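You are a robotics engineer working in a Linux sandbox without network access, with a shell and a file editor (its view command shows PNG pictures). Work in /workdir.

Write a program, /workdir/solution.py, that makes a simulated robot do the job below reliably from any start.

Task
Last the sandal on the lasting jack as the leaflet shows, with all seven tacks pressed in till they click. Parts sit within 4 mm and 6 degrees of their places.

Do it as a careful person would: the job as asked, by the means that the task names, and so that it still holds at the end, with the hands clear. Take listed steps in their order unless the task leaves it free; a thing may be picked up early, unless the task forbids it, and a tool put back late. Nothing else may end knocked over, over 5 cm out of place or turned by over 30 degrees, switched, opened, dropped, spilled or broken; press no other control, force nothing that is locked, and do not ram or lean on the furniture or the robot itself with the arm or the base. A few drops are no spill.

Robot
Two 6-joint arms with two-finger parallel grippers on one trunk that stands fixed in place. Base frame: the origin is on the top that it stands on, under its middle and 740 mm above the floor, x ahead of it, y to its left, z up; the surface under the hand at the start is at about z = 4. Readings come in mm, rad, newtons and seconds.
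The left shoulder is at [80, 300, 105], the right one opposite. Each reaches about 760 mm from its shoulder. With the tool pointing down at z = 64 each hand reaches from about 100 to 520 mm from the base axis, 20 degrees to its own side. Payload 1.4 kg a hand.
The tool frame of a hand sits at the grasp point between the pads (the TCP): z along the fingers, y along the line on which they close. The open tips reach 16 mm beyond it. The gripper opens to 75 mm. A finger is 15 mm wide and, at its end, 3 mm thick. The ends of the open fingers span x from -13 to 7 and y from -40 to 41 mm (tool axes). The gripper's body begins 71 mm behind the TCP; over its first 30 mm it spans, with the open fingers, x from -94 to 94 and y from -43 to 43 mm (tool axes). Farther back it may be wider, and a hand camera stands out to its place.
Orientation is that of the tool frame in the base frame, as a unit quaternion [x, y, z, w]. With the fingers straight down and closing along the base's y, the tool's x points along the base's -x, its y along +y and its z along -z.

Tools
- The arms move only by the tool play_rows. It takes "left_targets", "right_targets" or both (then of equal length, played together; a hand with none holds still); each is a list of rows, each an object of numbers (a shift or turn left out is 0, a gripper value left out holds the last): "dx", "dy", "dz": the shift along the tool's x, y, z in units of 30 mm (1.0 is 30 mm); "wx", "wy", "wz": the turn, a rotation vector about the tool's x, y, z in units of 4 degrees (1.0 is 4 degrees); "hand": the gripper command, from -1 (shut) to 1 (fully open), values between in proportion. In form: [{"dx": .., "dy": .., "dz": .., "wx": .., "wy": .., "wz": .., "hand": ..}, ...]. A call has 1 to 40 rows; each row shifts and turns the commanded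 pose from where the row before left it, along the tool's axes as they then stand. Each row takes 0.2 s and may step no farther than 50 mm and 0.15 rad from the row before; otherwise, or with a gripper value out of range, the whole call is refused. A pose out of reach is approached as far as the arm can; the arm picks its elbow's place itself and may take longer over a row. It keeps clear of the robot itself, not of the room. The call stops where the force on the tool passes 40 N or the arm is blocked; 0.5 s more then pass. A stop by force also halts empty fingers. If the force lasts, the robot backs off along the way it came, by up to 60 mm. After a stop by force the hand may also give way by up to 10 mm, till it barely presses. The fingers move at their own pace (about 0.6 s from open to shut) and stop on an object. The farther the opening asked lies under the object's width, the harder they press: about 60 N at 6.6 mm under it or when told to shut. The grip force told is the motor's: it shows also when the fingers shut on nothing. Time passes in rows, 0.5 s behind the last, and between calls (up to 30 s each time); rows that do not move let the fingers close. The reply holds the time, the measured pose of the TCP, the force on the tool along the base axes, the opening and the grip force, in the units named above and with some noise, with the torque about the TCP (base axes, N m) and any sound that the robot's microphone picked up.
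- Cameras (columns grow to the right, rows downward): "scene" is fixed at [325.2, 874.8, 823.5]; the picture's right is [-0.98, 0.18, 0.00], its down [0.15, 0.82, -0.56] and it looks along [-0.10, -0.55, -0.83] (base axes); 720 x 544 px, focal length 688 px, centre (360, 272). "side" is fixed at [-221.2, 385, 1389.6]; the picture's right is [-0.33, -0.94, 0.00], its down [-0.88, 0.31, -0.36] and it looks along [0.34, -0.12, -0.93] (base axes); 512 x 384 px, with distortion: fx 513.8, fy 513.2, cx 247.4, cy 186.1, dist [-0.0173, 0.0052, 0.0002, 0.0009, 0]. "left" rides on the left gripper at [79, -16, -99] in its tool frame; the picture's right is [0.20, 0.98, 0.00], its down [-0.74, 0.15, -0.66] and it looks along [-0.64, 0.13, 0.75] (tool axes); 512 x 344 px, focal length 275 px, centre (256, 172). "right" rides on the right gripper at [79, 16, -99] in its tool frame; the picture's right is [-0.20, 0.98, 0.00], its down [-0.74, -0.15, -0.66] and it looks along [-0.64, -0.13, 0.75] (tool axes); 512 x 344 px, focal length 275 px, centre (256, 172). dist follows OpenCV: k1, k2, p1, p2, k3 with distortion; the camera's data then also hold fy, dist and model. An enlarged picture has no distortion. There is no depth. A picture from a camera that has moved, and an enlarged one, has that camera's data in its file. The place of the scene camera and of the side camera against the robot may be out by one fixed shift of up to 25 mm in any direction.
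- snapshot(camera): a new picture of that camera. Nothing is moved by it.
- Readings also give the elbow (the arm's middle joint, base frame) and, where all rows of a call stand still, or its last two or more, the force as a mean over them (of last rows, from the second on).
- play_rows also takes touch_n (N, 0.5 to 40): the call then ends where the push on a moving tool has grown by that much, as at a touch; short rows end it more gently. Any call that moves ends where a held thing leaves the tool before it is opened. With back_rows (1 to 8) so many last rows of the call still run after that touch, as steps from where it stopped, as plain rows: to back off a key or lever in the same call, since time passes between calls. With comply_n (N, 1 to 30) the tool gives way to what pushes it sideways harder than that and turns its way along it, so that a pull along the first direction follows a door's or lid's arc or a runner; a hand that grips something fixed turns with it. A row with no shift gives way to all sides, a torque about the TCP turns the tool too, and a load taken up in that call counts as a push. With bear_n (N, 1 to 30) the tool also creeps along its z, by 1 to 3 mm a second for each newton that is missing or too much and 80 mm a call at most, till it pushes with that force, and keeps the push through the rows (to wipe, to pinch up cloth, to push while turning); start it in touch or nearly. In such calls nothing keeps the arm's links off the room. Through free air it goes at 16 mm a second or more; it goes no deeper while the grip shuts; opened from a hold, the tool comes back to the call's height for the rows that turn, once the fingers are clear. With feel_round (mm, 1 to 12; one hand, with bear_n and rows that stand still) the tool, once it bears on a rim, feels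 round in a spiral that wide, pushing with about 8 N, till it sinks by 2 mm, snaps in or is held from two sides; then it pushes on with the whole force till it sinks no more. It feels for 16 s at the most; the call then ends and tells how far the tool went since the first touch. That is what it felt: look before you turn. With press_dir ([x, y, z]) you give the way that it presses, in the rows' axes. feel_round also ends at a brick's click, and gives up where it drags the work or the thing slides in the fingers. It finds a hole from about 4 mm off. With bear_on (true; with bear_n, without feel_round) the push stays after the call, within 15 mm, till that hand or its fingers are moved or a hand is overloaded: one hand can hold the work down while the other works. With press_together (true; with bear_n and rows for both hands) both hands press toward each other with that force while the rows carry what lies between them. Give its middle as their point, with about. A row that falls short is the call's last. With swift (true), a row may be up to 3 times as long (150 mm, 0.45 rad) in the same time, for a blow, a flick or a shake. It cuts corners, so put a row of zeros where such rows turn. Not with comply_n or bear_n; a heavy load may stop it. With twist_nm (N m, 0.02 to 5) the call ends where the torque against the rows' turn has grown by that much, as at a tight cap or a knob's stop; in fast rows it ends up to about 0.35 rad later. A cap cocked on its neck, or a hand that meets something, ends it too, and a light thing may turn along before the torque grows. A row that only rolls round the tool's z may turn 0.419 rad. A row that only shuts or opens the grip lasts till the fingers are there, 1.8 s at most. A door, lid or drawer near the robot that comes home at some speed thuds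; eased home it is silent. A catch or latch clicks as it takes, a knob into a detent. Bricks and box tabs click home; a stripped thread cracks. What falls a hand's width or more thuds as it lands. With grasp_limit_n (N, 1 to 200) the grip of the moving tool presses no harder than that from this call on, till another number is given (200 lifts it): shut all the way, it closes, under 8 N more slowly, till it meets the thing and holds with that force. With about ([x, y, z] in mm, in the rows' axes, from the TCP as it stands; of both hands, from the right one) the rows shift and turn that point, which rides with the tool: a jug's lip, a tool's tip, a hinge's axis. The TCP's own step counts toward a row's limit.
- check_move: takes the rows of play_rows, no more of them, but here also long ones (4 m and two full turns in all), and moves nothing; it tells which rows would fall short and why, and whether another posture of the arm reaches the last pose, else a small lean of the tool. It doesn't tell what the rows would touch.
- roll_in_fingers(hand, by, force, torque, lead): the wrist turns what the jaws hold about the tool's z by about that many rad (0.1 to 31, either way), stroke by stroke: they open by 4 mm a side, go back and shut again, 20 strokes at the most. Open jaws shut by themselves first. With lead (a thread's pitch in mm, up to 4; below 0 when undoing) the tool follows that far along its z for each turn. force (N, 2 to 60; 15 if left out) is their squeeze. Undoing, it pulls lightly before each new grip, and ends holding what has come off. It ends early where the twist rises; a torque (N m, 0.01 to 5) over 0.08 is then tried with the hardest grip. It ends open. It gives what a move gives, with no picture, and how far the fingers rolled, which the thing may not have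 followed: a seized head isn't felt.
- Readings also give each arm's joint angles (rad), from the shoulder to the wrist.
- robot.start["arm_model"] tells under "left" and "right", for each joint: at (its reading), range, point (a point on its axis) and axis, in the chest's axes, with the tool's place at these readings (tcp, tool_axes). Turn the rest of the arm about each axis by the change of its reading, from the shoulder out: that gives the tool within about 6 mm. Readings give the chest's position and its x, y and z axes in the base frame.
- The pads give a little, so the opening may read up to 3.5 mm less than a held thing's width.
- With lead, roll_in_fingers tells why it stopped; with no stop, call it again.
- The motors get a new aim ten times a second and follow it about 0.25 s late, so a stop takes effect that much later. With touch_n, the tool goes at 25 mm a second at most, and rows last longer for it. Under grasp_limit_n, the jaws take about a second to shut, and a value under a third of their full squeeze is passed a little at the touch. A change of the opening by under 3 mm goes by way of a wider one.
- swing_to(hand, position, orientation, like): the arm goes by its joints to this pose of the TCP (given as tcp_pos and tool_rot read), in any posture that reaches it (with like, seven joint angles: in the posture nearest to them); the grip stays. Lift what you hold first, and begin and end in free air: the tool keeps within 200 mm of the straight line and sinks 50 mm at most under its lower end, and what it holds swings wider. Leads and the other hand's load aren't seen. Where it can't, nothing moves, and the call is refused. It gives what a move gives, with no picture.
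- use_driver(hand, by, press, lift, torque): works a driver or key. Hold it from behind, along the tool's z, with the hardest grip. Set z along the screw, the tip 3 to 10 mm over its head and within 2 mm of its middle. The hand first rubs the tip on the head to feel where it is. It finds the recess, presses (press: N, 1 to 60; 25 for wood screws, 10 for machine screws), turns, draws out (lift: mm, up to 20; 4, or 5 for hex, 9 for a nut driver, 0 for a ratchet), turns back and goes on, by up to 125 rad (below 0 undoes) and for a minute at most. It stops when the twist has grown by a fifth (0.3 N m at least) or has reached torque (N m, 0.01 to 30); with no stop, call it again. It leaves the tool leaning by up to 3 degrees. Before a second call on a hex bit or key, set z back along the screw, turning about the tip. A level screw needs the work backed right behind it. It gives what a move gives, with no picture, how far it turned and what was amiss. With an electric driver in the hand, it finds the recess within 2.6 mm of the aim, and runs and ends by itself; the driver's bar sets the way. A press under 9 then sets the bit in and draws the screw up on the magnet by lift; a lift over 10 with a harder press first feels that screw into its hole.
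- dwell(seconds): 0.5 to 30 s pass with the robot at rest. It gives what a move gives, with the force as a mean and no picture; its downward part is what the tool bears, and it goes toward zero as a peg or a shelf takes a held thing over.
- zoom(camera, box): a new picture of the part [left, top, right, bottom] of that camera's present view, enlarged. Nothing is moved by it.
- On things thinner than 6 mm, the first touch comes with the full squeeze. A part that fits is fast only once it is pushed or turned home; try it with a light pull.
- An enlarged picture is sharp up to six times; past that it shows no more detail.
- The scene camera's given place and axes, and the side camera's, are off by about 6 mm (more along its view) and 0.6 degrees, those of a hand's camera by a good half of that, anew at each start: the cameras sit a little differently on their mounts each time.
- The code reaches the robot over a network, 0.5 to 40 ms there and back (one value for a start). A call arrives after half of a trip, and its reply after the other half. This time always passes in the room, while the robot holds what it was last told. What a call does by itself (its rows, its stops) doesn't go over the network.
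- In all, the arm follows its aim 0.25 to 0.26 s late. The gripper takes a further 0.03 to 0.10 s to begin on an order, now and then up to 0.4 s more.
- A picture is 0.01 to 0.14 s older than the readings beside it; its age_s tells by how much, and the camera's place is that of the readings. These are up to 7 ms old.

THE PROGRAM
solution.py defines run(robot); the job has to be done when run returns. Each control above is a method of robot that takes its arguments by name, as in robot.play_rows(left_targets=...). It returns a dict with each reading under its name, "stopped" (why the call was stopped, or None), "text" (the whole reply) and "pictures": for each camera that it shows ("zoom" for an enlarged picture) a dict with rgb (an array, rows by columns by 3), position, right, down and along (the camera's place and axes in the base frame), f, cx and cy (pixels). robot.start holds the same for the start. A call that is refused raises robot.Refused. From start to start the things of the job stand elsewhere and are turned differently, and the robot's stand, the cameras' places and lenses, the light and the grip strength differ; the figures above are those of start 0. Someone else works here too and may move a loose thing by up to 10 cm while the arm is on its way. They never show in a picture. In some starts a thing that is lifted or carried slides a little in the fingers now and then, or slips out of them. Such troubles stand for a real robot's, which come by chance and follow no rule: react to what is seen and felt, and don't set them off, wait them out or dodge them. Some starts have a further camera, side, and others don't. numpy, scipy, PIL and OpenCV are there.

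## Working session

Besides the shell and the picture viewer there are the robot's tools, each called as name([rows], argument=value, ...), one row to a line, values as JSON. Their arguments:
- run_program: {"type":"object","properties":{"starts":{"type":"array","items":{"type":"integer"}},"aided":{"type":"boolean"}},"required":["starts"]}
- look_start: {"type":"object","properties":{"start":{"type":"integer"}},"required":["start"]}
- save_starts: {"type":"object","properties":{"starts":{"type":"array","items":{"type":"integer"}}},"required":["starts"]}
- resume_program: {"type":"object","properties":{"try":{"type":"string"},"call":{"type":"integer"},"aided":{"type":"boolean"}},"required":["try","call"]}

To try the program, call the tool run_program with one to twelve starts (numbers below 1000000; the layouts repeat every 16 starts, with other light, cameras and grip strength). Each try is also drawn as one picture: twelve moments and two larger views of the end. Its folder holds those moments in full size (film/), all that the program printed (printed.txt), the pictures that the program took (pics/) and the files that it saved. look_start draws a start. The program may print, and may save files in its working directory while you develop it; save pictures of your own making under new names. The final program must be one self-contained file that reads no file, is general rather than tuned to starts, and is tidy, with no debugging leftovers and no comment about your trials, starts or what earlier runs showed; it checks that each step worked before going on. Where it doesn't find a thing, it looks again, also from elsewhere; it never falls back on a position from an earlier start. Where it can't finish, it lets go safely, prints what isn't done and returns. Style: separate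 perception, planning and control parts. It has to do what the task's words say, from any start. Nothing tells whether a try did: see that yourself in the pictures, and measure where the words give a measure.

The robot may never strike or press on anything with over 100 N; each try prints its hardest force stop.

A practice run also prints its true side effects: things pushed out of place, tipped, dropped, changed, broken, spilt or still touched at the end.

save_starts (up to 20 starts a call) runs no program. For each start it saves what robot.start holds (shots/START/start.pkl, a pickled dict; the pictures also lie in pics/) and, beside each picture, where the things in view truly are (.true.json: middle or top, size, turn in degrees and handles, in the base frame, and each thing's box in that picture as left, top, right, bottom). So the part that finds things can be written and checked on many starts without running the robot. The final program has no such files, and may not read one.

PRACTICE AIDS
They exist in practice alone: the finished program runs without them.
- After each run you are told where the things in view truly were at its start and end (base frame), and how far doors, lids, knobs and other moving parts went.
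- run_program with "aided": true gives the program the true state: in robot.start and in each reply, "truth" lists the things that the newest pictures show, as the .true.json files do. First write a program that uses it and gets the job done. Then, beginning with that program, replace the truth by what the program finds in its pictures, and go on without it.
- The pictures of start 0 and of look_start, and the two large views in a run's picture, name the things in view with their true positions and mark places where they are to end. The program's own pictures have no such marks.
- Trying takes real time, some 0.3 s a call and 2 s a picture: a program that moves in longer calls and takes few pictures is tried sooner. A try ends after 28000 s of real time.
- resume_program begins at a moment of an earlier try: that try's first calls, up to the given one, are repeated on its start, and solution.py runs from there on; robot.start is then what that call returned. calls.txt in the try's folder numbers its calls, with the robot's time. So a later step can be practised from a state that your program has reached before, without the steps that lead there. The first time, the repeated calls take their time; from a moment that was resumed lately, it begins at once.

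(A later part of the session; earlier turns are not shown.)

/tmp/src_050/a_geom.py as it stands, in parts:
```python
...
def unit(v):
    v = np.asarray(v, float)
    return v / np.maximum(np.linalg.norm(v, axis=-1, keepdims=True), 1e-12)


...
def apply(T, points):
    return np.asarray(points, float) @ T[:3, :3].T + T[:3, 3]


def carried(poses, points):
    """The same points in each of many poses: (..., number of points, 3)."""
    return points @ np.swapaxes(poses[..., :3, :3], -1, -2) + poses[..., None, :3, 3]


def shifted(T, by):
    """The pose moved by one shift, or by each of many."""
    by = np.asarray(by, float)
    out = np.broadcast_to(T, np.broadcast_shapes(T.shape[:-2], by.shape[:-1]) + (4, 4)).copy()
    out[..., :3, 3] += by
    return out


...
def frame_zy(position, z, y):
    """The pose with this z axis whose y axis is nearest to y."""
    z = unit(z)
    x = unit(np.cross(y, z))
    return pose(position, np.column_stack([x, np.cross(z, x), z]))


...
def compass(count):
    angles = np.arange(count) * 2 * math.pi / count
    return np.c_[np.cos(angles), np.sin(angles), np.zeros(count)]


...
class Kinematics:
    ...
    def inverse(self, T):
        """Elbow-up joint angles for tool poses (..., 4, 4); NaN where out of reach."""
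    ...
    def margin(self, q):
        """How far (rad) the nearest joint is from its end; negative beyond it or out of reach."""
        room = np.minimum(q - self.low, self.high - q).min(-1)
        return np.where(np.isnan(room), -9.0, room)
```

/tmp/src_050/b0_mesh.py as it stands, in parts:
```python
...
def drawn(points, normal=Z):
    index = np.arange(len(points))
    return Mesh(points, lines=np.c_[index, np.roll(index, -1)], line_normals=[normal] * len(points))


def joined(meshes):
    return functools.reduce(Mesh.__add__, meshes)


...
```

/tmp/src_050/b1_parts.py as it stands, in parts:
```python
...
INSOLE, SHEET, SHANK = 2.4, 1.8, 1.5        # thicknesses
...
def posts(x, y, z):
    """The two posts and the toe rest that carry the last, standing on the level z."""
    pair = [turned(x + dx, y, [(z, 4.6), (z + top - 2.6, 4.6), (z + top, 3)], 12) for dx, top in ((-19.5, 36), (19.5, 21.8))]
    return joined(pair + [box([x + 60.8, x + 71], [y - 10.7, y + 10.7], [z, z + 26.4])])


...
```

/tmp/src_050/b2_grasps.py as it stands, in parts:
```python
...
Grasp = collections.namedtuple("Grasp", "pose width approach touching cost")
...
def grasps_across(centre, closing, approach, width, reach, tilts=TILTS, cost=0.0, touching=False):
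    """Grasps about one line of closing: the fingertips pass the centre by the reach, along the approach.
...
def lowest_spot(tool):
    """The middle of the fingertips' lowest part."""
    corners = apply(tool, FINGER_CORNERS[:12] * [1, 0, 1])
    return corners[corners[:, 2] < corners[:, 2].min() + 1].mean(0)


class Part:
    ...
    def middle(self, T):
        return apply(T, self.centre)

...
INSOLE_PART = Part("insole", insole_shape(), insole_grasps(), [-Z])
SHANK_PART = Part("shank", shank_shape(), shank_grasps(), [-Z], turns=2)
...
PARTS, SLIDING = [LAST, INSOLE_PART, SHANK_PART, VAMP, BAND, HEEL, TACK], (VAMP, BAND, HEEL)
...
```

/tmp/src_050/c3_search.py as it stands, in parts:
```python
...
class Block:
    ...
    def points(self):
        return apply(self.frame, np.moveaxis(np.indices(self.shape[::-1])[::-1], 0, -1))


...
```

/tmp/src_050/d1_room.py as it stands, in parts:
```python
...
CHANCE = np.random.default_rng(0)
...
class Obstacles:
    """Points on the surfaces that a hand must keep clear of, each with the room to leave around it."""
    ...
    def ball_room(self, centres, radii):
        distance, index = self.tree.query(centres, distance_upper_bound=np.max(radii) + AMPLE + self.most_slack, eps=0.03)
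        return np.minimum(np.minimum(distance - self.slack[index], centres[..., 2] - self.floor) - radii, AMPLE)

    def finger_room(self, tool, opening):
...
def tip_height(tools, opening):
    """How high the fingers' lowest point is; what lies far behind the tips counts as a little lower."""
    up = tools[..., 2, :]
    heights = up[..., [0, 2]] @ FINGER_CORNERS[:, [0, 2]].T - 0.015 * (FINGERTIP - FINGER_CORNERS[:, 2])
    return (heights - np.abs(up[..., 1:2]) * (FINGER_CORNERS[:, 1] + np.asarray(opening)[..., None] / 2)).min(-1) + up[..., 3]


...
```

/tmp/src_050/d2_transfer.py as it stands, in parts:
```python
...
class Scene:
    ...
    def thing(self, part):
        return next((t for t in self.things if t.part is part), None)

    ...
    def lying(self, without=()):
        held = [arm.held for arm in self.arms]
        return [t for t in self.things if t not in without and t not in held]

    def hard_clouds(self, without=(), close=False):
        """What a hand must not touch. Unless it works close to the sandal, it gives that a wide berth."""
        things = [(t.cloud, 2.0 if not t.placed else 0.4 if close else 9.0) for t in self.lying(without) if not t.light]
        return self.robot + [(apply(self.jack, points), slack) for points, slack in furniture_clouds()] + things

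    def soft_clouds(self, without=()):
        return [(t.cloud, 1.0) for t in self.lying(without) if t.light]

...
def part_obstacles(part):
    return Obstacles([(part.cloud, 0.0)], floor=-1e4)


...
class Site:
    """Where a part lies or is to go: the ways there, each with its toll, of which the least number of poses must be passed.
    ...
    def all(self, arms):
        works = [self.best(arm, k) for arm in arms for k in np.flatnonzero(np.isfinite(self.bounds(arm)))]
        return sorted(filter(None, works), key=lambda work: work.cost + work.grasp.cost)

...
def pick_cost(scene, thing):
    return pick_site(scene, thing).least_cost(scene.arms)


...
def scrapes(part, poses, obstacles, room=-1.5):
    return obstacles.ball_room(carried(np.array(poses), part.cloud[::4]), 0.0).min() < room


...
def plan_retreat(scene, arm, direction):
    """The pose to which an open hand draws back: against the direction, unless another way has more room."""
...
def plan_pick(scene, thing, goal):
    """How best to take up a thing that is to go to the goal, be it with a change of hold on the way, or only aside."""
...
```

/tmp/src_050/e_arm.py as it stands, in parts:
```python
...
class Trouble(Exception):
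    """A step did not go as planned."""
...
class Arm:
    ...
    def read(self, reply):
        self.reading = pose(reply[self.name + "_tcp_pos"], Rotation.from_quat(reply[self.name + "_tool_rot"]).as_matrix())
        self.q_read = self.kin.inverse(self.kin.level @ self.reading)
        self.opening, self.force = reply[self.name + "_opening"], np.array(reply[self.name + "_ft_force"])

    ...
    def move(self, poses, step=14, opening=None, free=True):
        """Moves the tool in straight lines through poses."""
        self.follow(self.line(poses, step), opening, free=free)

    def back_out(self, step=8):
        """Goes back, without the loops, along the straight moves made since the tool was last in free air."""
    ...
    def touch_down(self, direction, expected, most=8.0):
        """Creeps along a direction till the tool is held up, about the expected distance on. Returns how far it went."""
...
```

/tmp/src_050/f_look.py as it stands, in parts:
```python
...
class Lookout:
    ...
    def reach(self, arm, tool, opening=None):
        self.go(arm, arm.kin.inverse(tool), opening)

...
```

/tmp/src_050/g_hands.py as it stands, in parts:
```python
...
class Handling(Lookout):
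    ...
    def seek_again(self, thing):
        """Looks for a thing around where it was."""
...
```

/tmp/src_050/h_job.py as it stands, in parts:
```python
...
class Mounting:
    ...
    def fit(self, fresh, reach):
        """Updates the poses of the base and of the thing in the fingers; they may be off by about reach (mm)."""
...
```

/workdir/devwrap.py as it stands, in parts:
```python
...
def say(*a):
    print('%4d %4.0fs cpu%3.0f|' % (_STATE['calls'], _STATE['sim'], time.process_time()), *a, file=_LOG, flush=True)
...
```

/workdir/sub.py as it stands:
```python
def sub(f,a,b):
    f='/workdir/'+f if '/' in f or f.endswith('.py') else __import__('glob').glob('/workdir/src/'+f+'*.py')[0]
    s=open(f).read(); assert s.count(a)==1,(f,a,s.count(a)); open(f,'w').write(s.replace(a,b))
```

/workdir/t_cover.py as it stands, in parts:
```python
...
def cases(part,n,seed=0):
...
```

```bash
cd /workdir && python - <<'E'
from sub import sub
sub('b2_', '''(-30, 0, 30), 2.5, touching=True)
    return grasps
''', '''(-30, 0, 30), 2.5, touching=True)
    return grasps + grasps_across((0, 0, 0), X, -Z, 64, SHANK, (-40, -20, 0, 20, 40), 2.2, touching=True)
''')
sub('b2_', '''    for centre, closing in (((4, 18.4, 0), Y), ((4, -18.4, 0), Y), ((-28.3, 0, 0), X)):
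        grasps += grasps_across(centre, closing, -Z, 21, 9, (-30, 0, 30), 1.5)
    return grasps
''', '''    outline = [((3, 28.8, 0), Y), ((3, -28.8, 0), -Y), ((-30.5, 18, 0), unit(Y - X)), ((-30.5, -18, 0), unit(-Y - X)), ((-38, 0, 0), -X)]
    for edge, outward in outline:       # across the flange from above, and on the wall from its open side
        grasps += grasps_across(edge - 10 * outward, outward, -Z, 20.5, 9, (-48, -25, 0, 25, 48), 1.5)
        grasps += grasps_across(edge - outward - 28.7 * Z, outward, Z, 2, 11, (-48, -25, 0, 25, 48), 1.2)
    return grasps
''')
sub('d2_', '''def push_site(scene, tack):''', '''def rakes(scene, thing, direction, hard):
    """Grasps in which the shut fingertips stand on the bench just behind a thing, or inside it, to drive it along a direction."""
    part, count, grasps = thing.part, 900, []
    down = unit(np.c_[CHANCE.normal(0, 0.7, (count, 2)), -np.ones(count)])
    tools = np.array([frame_zy([0, 0, 0], z, y) for z, y in zip(down, CHANCE.normal(size=(count, 3)))])
    tools = shifted(tools, np.r_[thing.middle[:2], hard.floor + 0.1] - [lowest_spot(tool) for tool in tools])
    tools = shifted(tools, np.outer(hard.floor + 0.1 - tip_height(tools, 0), Z))
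    tools = tools[np.max([arm.margin(arm.kin.inverse(tools)) for arm in scene.arms], 0) > 0.1]
    room = hard.ball_room(carried(tools, scene.arms[0].balls[:, :3]), scene.arms[0].balls[:, 3]).min(1)
    for tool in tools[np.argsort(-room)[:60]]:
        sweep = inv(thing.pose) @ shifted(tool, np.outer(np.arange(-part.radius - 24, part.radius, 3), direction))
        rooms = np.array([part_obstacles(part).finger_room(T, 0) for T in sweep])
        for k in np.flatnonzero((rooms[:-4] > 3.5) & (rooms[1:-3] <= 3.5) & (rooms[4:] < 0)):
            grasps.append(Grasp(sweep[k], 0, sweep[k, :3, 2], True, 1 + tool[2, 2]))
    return grasps


def plan_rake(scene, thing):
    """The work of raking a thing along the bench to where hands have more room, or None."""
    floor = thing.lowest if thing.lowest < 12 and thing.part.radius < 60 else 0.0
    clouds = [(points[points[:, 2] > floor + 2.5], slack) for points, slack in scene.hard_clouds([thing], close=True)]
    hard, soft = Obstacles(clouds, floor - 0.01), Obstacles(scene.soft_clouds([thing]), -1e4)
    shifts = np.array([far * way for far in (25, 50, 85) for way in compass(12)])
    heights, ends = hard.points[:, 2], (thing.middle + shifts)[:, :2]
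    tall, low = (cKDTree(hard.points[(heights > least) & (heights < 200), :2]).query(ends)[0] for least in (45, 0))
    merits = np.minimum(tall, 150) + np.minimum(low, 45) - 0.2 * np.linalg.norm(shifts, axis=1) + CHANCE.normal(0, 4, len(shifts))
    for shift in shifts[np.argsort(-merits)[:24]]:
        way = shifted(thing.pose, np.outer(np.linspace(1, 0, 5), shift))
        grasps = not scrapes(thing.part, way[:-1], hard, -2.5) and rakes(scene, thing, unit(shift), hard)
        works = grasps and Site(thing.part, [way], hard, soft, spares=(0,), grasps=grasps).all(scene.arms)
        if works:
            return works[0]
    return None


def push_site(scene, tack):''')
sub('d2_', '''    def with_only(self, things):''', '''    def has(self, part, T, without=()):
        """Whether a fit shows a thing that is known already, or only the jack's label, which looks like a shank."""
        corners = apply(inv(self.jack) @ T, part.corners)
        label = part is SHANK_PART and (np.abs(corners - LABEL.mean(0)) < np.ptp(LABEL, axis=0) / 2 + [8, 4, 8]).all()
        return label or any(t.part is part and np.linalg.norm(t.middle - part.middle(T)) < 9 for t in self.lying(without))

    def with_only(self, things):''')
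sub('b1_', '''JACK = joined(''', '''LABEL = np.array([(-45, -47.7, 8.5), (45.5, -47.7, 8.5), (45.5, -31.1, 8.5), (-45, -31.1, 8.5)])
JACK = joined(''')
sub('b1_', ''' posts(0, 0, 60.2),
               drawn([(-45, -47.7, 8.5), (45.5, -47.7, 8.5), (45.5, -31.1, 8.5), (-45, -31.1, 8.5)])])''', ''' posts(0, 0, 60.2), drawn(LABEL)])''')
sub('f_', '''            twin = any(t.part is part and np.linalg.norm(t.middle - part.middle(fit.pose)) < 9 for t in self.scene.lying())
            if fit.merit > 0.68 and not twin:
''', '''            if fit.merit > 0.68 and not self.scene.has(part, fit.pose):
''')
sub('g_', '''        twin = any(t.part is thing.part and np.linalg.norm(t.middle - t.part.middle(fit.pose)) < 9 for t in self.scene.lying([thing]))
        if fit.merit > 0.68 and not twin:
''', '''        if fit.merit > 0.68 and not self.scene.has(thing.part, fit.pose, [thing]):
''')
sub('g_', '''        for _ in range(14):
            work = plan_pick(self.scene, thing, goal)
            if work is None:
                break
''', '''        for _ in range(14):
            work = (len(thing.missed) < 4 or thing.lowest > 40) and plan_pick(self.scene, thing, goal)
            if not work:
                break
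''')
sub('g_', '''        self.seek_again(thing)
        raise Trouble(f"no hand can get at the {thing.part.name}")
''', '''        self.seek_again(thing)
        if thing in self.scene.things and thing.lowest < 40:
            self.rake(thing)
        raise Trouble(f"no hand can get at the {thing.part.name}")

    def rake(self, thing):
        """Drives a thing along the bench with the shut fingertips, to where hands have more room."""
        work, thing.missed = plan_rake(self.scene, thing), []
        if work is None:
            return
        arm, shift, start = work.arm, work.way[0, :3, 3] - work.way[-1, :3, 3], work.way[-1] @ work.grasp.pose
        say("RAKE", thing.part.name, arm.name, thing.middle.round(), shift.round(), start[:3, 3].round(), start[:3, 2], start[:3, 1], work.cost)  #D
        self.reach(arm, shifted(start, -45 * work.direction), 0)
        arm.move([shifted(start, -10 * work.direction), shifted(start, 3 * Z)], 8, free=False)
        arm.touch_down(-Z, 3)
        end = shifted(arm.pose, shift + (-1 if thing.part in (SHANK_PART, INSOLE_PART) else 2.5) * Z)
        arm.move([shifted(end, -shift), end, shifted(end, 3 * Z - 5 * unit(shift))], 6, free=False)
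        thing.pose = shifted(thing.pose, shift - 5 * unit(shift))
        arm.trail = [plan_retreat(self.scene, arm, work.direction)]
        arm.back_out(12)
        self.seek_again(thing)
''')
E
grep -n "def frame_zy" -A8 src/a_geom.py; grep -n "def shifted" -A8 src/a_geom.py; cat > t_rake.py <<'E'
from t_cover import *
for spec in sys.argv[1:]:
    name,ids=spec.split(':'); part=next(p for p in PARTS if p.name.startswith(name)); job,s,T=cases(part,45); base=list(s.things)
    for i in map(int,ids.split(',')):
        t=T[i]; s.things=base+[t]; t0=time.process_time(); out=[]; p0=t.middle.round()
        for n in range(3):
            c=pick_cost(s,t)
            if np.isfinite(c): out.append('pick %.1f'%c); break
            w=plan_rake(s,t)
            if not w: out.append('NO RAKE'); break
            out.append('%s%s c%.1f'%(w.arm.name[0],(w.way[0]-w.way[-1])[:2,3].round(),w.cost)); t.pose=shifted(w.way[0],-Z*t.lowest*(np.abs(apply(inv(s.jack),part.middle(w.way[0]))[:2])>[70,55]).any())
        print(name,i,p0,out,'%.0fs'%(time.process_time()-t0),flush=True)
E
(timeout 560 python t_rake.py shank:4,10,16,17,34,40 toe:8,13,23,25,28,31,34,40 vamp:20,22,25,37,43 > /tmp/c1.txt 2>&1 &  timeout 560 python t_rake.py heel:1,6,10,11,20,21,22,31,34,37 tack:10,13,20,26,32,37,40 > /tmp/c2.txt 2>&1; wait); cat /tmp/c1.txt /tmp/c2.txt
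```

```text
74:def frame_zy(position, z, y):
75-    """The pose with this z axis whose y axis is nearest to y."""
76-    z = unit(z)
77-    x = unit(np.cross(y, z))
78-    return pose(position, np.column_stack([x, np.cross(z, x), z]))
79-
80-
81-def gap(A, B):
82-    """Distance (mm) and angle (rad) between two poses."""
61:def shifted(T, by):
62-    """The pose moved by one shift, or by each of many."""
63-    by = np.asarray(by, float)
64-    out = np.broadcast_to(T, np.broadcast_shapes(T.shape[:-2], by.shape[:-1]) + (4, 4)).copy()
65-    out[..., :3, 3] += by
66-    return out
67-
68-
69-def turned_about(T, point, vector):
shank 4 [239. -51.   1.] ['r[-43.  25.] c0.2', 'pick 3.5'] 30s
shank 10 [252.  -1.   9.] ['pick 8.0'] 19s
shank 16 [ 353. -114.    1.] ['pick 2.7'] 2s
shank 17 [ 278. -159.    1.] ['r[ 74. -43.] c0.2', 'pick 0.1'] 9s
shank 34 [ 374. -115.    1.] ['r[50.  0.] c0.4', 'pick 5.8'] 11s
shank 40 [ 320. -100.    1.] ['r[ 42. -74.] c0.3', 'pick 0.1'] 10s
toe 8 [257.  69.  26.] ['l[-85.   0.] c0.1', 'pick 0.5'] 2s
toe 13 [284. -15.  26.] ['l[25.  0.] c0.2', 'l[ 25. -43.] c0.2', 'r[42. 74.] c0.1'] 20s
toe 23 [ 347. -122.   18.] ['r[  0. -85.] c0.1', 'pick 3.9'] 3s
toe 25 [305.  -7.  19.] ['l[-22.  12.] c0.2', 'l[25.  0.] c0.4', 'pick 10.0'] 24s
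toe 28 [359. -53.  15.] ['r[42. 74.] c0.2', 'l[50.  0.] c0.1', 'pick 0.2'] 5s
toe 31 [ 241. -101.   18.] ['r[-74.  42.] c0.6', 'pick 1.1'] 3s
toe 34 [357.  30.  11.] ['l[85.  0.] c0.1', 'pick 0.0'] 3s
toe 40 [ 244. -128.   11.] ['r[-85.   0.] c0.9', 'pick 0.4'] 3s
vamp 20 [ 347. -122.   27.] ['r[  0. -85.] c0.1', 'pick 0.6'] 3s
vamp 22 [299. -95.  12.] ['r[42. 74.] c0.2', 'pick 0.8'] 7s
vamp 25 [359. -53.  20.] ['r[42. 74.] c0.1', 'pick 3.8'] 4s
vamp 37 [ 244. -128.   12.] ['r[-74.  42.] c0.3', 'pick 0.8'] 7s
vamp 43 [370.  19.  20.] ['r[25. 43.] c0.1', 'pick 0.4'] 8s
heel 1 [357. 111.  14.] ['l[ 74. -43.] c0.1', 'pick 0.5'] 8s
heel 6 [101. 199.  14.] ['pick 3.2'] 0s
heel 10 [183. -79.  14.] ['pick 1.4'] 0s
heel 11 [ 278. -159.   14.] ['r[ 74. -43.] c1.0', 'pick 0.1'] 5s
heel 20 [ 347. -122.   14.] ['pick 1.4'] 0s
heel 21 [ 182. -110.   14.] ['pick 1.8'] 0s
heel 22 [299. -95.  14.] ['r[22. 12.] c0.2', 'r[42. 74.] c0.4', 'r[42. 74.] c0.1'] 40s
heel 31 [357.  30.  14.] ['pick 1.5'] 0s
heel 34 [ 303. -126.   14.] ['r[50.  0.] c0.7', 'r[  0. -85.] c0.1', 'pick 0.1'] 16s
heel 37 [ 244. -128.   14.] ['r[-74.  42.] c0.2', 'pick 1.3'] 9s
tack 10 [328. -62.   6.] ['r[74. 42.] c0.4', 'pick 3.2'] 12s
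tack 13 [252.  -1.  14.] ['l[-42.  74.] c0.1', 'pick 2.9'] 14s
tack 20 [ 278. -159.    6.] ['r[ 74. -43.] c0.9', 'pick 1.9'] 9s
tack 26 [282. 168.   6.] ['NO RAKE'] 12s
tack 32 [337. -10.   6.] ['r[42. 74.] c0.1', 'pick 2.7'] 12s
tack 37 [249. -48.   6.] ['r[-22. -12.] c0.2', 'r[-74. -42.] c0.5', 'pick 1.9'] 25s
tack 40 [356.  -5.   6.] ['l[85.  0.] c0.2', 'pick 0.6'] 10s
```

```bash
cd /workdir && python - <<'E'
import re,glob
for f in sorted(glob.glob('runs/050_start*/log.txt')):
    L=open(f).read().split('\n'); cur=[]; out=[]
    for l in L:
        m=re.search(r'pressed ([\d.]+) \[(.*?)\] (-?[\d.]+) \[.*?\] (\w+)',l)
        if m: v=list(map(float,m[2].split())); cur.append('%.1f%s'%(v[2]+float(m[3]),'*'*(m[4]=='True'))+('/' if m[1]!='9.5' else ' '))
        m=re.search(r'pushed (\d+) .* (\w+)$',l)
        if m: cur.append('p%s%s'%(m[1],'*'*(m[2]=='True')))
        m=re.search(r'verdict \[(.*?)\] (True|False)',l)
        if m: out.append(''.join(cur)+' z=%.1f'%float(m[1].split()[2])); cur=[]
        if 'TROUBLE' in l and cur: out.append(''.join(cur)+' TROUBLE'); cur=[]
    print(f[5:16],' | '.join(out))
E
./seg 050_start58 60 78 "found\|blind\|THING" | cut -c1-150 | tail -16;  ./seg 050_start58 178 300 "settle\|measured\|watch\|TRUE\|CHECK\|blind\|THING\|inspected" | cut -c1-150 | head -64
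```

```text
050_start53 6.9/6.0/-0.2*  z=-0.2 | 8.7/5.3/0.3*  z=1.4 | p4p9p15p22 z=0.2 | 7.2/4.9/1.2*  z=1.7 | p4p9p15p22 z=0.6 | 6.2/2.7/-0.4*  z=0.4
050_start55 
050_start56 6.9/5.3/-1.0*  z=0.3 | 7.4/5.4/0.6*  z=0.0 | 7.4/4.7/-0.5*  z=0.1 | 6.8/6.4/2.1  z=5.3 | p4p9* z=0.0 | 7.7/6.7/5.3  z=4.3 | p4p9* z=0.0 | 7.0/4.9/-0.2*  z=0.2 | 6.7/2.1/-3.4*  z=0.0
050_start57 7.6/5.5/0.2*  z=1.1 | 7.2/6.0/-1.2*  z=0.3 | 6.1/4.2/-1.9*  z=-0.4 | 6.7/5.3/-0.7*  z=0.3 | 7.6/3.9/-0.8*  z=0.0 | 7.0/3.6/1.2  z=1.8 | p4p9* z=0.0 | 8.7/3.6/-0.4*  z=0.7
050_start58 6.2/5.0/-1.4*  z=0.0 | 7.4/5.3/-0.5*  z=0.5 | 7.9/6.1/0.3*  z=-0.1 | 7.0/5.2/0.4*  z=0.3 | 6.5/3.9/1.5  z=2.3 | p4p9* z=0.0 | 7.0/4.9/-0.3*  z=-0.0 | 6.7/4.3/-0.2*  z=0.5
050_start59 12.6/12.2/6.4/3.4/0.1  z=3.1 | p4p9* z=0.0 | 7.7/5.5/-0.5*  z=0.2 | 7.6/2.9/1.3*  z=1.9 | p4p9p15p22 z=0.9 | 7.2/4.6/-0.4*  z=0.2
050_start62 6.9/5.6/-0.2*  z=0.1 | 7.8/4.9/-0.7*  z=0.0 | 9.8/9.8/9.3/9.5/12.3/12.4/14.0/14.2/ TROUBLE | 9.7/8.8/8.7  TROUBLE | 13.9/13.2/ TROUBLE | 8.5/4.6/1.1*  z=1.4 | p4p9p15p22 z=1.4 | 10.4/6.9/0.9*  z=0.4 | 9.3/4.9/2.4  z=1.3 | p4* z=0.0 | 6.8/5.8/0.4*  z=0.0 | 6.4/3.1/0.5*  z=1.2
050_start63 6.7/4.9/-1.5*  z=0.0 | 7.0/4.8/0.1*  z=0.3 | 6.8/4.9/-1.0*  z=0.5 | 8.0/3.8/2.0  z=4.7 | p4p9* z=0.0 | 6.5/3.0/-2.0*  z=0.2 | 7.7/5.6/0.1*  z=0.0 | 5.2/3.8/-0.9*  z=0.5
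 63| touch 5.5 5.9 [0 -1.7 0.4]
 64| touch 7.5 6.1 [-0.7 0.3 3]
 68| refit tack 0.97 1 [-1.7 -0.1 -1] [-1 1.7 0.4] [0.1 -0.9 0.2]
 68| SET ASIDE tack
 68| PICK tack right width 2.6 open 26.6 cost 7.74+3.02 [0.01 -0 -1]
 70| refit tack 0.96 1 [-0.3 1.8 2.4] [2.4 1.7 0.6] [0.1 -0.4 -0.4]
 72| refit tack 0.93 2 [-0.2 0.6 0.1] [0.1 0.5 0.3] [0.2 -0.4 -0.7]
 73| settle [-0.3 0.5 -11.8 -0.1 0.1 0]
 74| settle [-0 0.5 -12 -0.2 0.3 0]
 75| TROUBLE the right hand is held up
 75| CHECKPOINT after step 340 MB
 75| TRUE 
 76| STEP last None 0
 76| SET ASIDE vamp strap
 76| PICK vamp strap right width 2.2 open 26.2 cost 0.00+0.04 [0.4 0.04 -0.91]
 78| refit vamp strap 0.92 0.96 [1.8 0.8 -1.7] [1.6 0.8 1.8] [-0.5 0 -0.1]
 178| short [[-0.3, -0.1, 0], [-0.3, -0, 0]] [-0.2 0 0.1] [0.9 0 -2.5]
 183| verdict 2.77 0.61
 183| STEP insole None 0
 183| SET ASIDE shank
 184| PICK shank right width 16 open 40 cost 0.06+0.12 [0.18 0.38 -0.91]
 186| refit shank 0.98 0.89 [1.3 0.5 0.3] [1 -1 0.3] [0.4 -0.1 -0]
 188| refit shank 0.98 1.89 [-0 -0.2 0.5] [-0.2 -0.1 0.5] [0.1 0 -0]
 191| touch 4 5 [-1.8 0.2 0]
 192| touch 6 5.7 [-1.1 -0.2 -0.5]
 193| touch 8 8.5 [0.7 -0.7 0.2]
 194| touch 10 10.5 [-1.3 0.2 -0.2]
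 195| touch 12 11.8 [0.6 0.2 1.1]
 196| shut shank 0 26.9 for 16 [4.2 -0.6 7.4] [0.4 -0.3 -0.3]
 203| examined shank [421 -242 16] [412 -257 12] 0.9 0.79
 203| TROUBLE the shank is not held as it should be
 207| audit 0.9 [-1 -1.6 -0.5] [0.3 0.2 -0.2] [0.2 -1.4 0.6] [-0.3 0.3 -0.1]
 207| STEP insole None 1
 207| SET ASIDE shank
 207| PICK shank right width 16 open 40 cost 0.15+0.00 [0.05 0.38 -0.92]
 209| refit shank 0.95 0.99 [0 2.3 -1.1] [-1.4 -0.9 -1.9] [-0.1 1.1 -0]
 211| refit shank 0.93 1.98 [0.3 -0.3 0] [0.1 0.4 0.1] [-0.2 0 -0]
 214| touch 4 4.1 [-0.2 -0.5 0.9]
 215| touch 6 5.7 [-0.6 -1.1 1.4]
 216| touch 8 8.1 [1.6 -0.8 -0.1]
 217| touch 10 10.2 [0.5 -1.2 1.9]
 218| touch 12 10.7 [-2.6 0.1 1.8]
 219| shut shank 15 22.2 for 16 [-0 0.6 10.3] [0.2 -0.4 -0.3]
 221| in hand shank 0.45 0.84 [1.7 -0.7 0.4] [2.7 5.2 2.2]
 221| LAY shank [373.61 20.45 16.86]
 224| touch 5.5 4.2 [-0.2 0.1 1]
 225| touch 7.5 7.4 [0.2 0.2 2.4]
 226| touch 9.5 7.4 [0.9 0 2.9]
 230| refit shank 0.49 1 [-1.1 1.8 -9.1] [2.4 0.2 -9] [-0.9 1.4 1.3]
 231| PICK insole left width 53.3 open 75 cost 0.00+0.29 [0.05 -0.5 -0.86]
 233| refit insole 0.19 0.4 [-3.4 2.4 2.5] [-2.2 -10.6 3.2] [0.6 0.3 3.7]
 237| examined insole [417 -133 13] [409 -134 16] 0.93 1.01
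 237| TROUBLE the insole is not where it was
 241| audit 0.91 [-0.9 1 0.4] [-0.8 0.1 0.3] [-0.8 -0.4 1] [-1 0.4 0.2]
 241| STEP insole None 2
 242| PICK insole right width 52.2 open 75 cost 0.00+2.40 [-0.13 0.7 -0.7]
 244| refit insole 0.92 0.1 [-1.8 0.2 -2.2] [-0.5 -1 -2.9] [-0.2 -0.4 -0.4]
 246| refit insole 0.91 0.33 [0.3 0.5 -1] [-0.5 -0.5 -0.4] [0.1 0.3 0.4]
 248| shut insole 53.1 24.9 for 52.2 [2.4 0.7 2.1] [0.2 0 -0.2]
 250| in hand insole 0.79 0.27 [0.6 0.5 0.2] [-0.4 0 -0.2]
 260| lined up [[-0.7, -0.1, -0.7], [-0.7, -0.3, -0.9]]
 261| short [[-0.1, 0.2, -0.2], [-0.1, 0.3, -0.1]] [0 -0.1 0.1] [2 1.1 1.7]
 263| threaded [[0.2, 0.4, -0], [0.2, -0.1, -0]]
 268| verdict (0.65, 0.45) (0.75, 0.64)
 268| STEP shank None 0
 269| PICK shank left width 16 open 40 cost 0.04+0.32 [-0.06 -0.21 -0.98]
 271| refit shank 0.61 0.79 [-0.5 -0.9 -4.2] [-2.7 0.3 -3.3] [-0.9 9.1 -0]
 273| refit shank 0.47 1.78 [0.9 -1.2 -1.7] [-1.8 -0.7 -1.1] [-1.9 0.9 -0.2]
 275| touch 4 1.6 [1.5 -2.2 1.8]
 276| shut shank 0 16 for 16 [0.5 2.2 -1.9] [-0.4 -0.5 0.4]
 283| examined shank [375 21 1] [373 18 1] 0.99 0.86
 283| TROUBLE the shank is not held as it should be
 287| audit 0.88 [0.4 -0.5 3.3] [1.3 -0.1 0.1] [-0.3 -1.4 3.1] [1 0.3 0.4]
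 287| audit insole 0.89 (0.28, 1.99)
 287| STEP shank None 1
 287| PICK shank left width 16 open 40 cost 0.06+0.42 [0.06 -0.42 -0.91]
 289| refit shank 0.08 0.82 [3.2 -1.2 -0.8] [-1.6 -2.9 -0.8] [-0 -0.1 2.6]
 293| examined shank [373 18 1] [375 73 2] 0.94 0.73
 293| TROUBLE the shank is not where it was
 297| audit 0.84 [0.8 -1.7 -4.4] [-1 0.1 -0.1] [0 -3.2 2] [0.1 0.4 0.4]
```

```bash
cd /workdir && ls && wc -l src/*.py
```

```text
build.py
cm15.pkl
dev.py
devscene.py
devwrap.py
exp
fitk.py
fitk2.py
lg
m2_fing.pkl
m2_heel.pkl
m2_ins.pkl
m2_last.pkl
m2_toe.pkl
m2_vamp.pkl
m_bench.py
m_fing.py
m_heel.py
m_ins.py
m_jack.py
m_last.pkl
m_last.py
m_last2.py
m_strap.py
m_strap2.py
m_tack.py
m_toe.pkl
m_vamp.pkl
mont.py
ov
pics
runs
seg
sfm.py
shots
solution.py
src
start0
sub.py
sv
t_a.py
t_cal.py
t_cover.py
t_dry.py
t_hard.py
t_hind.py
t_ident.py
t_meas.py
t_press.py
t_rake.py
t_search.py
t_side.py
t_smoke.py
t_tack.py
truth.py
   184 src/a_geom.py
    96 src/b0_mesh.py
   144 src/b1_parts.py
   156 src/b2_grasps.py
   286 src/c1_calib.py
   207 src/c2_fit.py
   286 src/c3_search.py
   200 src/d1_room.py
   759 src/d2_transfer.py
   323 src/e_arm.py
   140 src/f_look.py
   230 src/g_hands.py
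   491 src/h_job.py
  3502 total
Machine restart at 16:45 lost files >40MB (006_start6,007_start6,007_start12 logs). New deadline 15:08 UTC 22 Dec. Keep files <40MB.
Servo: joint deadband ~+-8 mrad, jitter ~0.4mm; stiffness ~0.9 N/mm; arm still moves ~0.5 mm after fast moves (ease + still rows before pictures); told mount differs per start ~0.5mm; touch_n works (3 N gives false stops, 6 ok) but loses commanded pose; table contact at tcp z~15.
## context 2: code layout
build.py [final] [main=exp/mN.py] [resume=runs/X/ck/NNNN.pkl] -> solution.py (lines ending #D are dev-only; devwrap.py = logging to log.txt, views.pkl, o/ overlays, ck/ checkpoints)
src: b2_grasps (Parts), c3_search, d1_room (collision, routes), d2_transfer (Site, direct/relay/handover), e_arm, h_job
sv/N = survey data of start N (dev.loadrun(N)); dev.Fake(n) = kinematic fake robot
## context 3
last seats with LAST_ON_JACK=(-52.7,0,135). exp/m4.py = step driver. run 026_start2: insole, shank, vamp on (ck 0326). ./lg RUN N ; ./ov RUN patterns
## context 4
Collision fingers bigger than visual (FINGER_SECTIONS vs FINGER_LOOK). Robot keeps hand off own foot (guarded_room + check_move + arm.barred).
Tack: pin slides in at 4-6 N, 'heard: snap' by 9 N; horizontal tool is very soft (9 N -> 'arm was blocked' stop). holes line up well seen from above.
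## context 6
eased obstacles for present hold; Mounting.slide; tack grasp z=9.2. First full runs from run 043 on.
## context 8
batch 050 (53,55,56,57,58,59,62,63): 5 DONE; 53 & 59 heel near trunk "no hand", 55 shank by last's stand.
```

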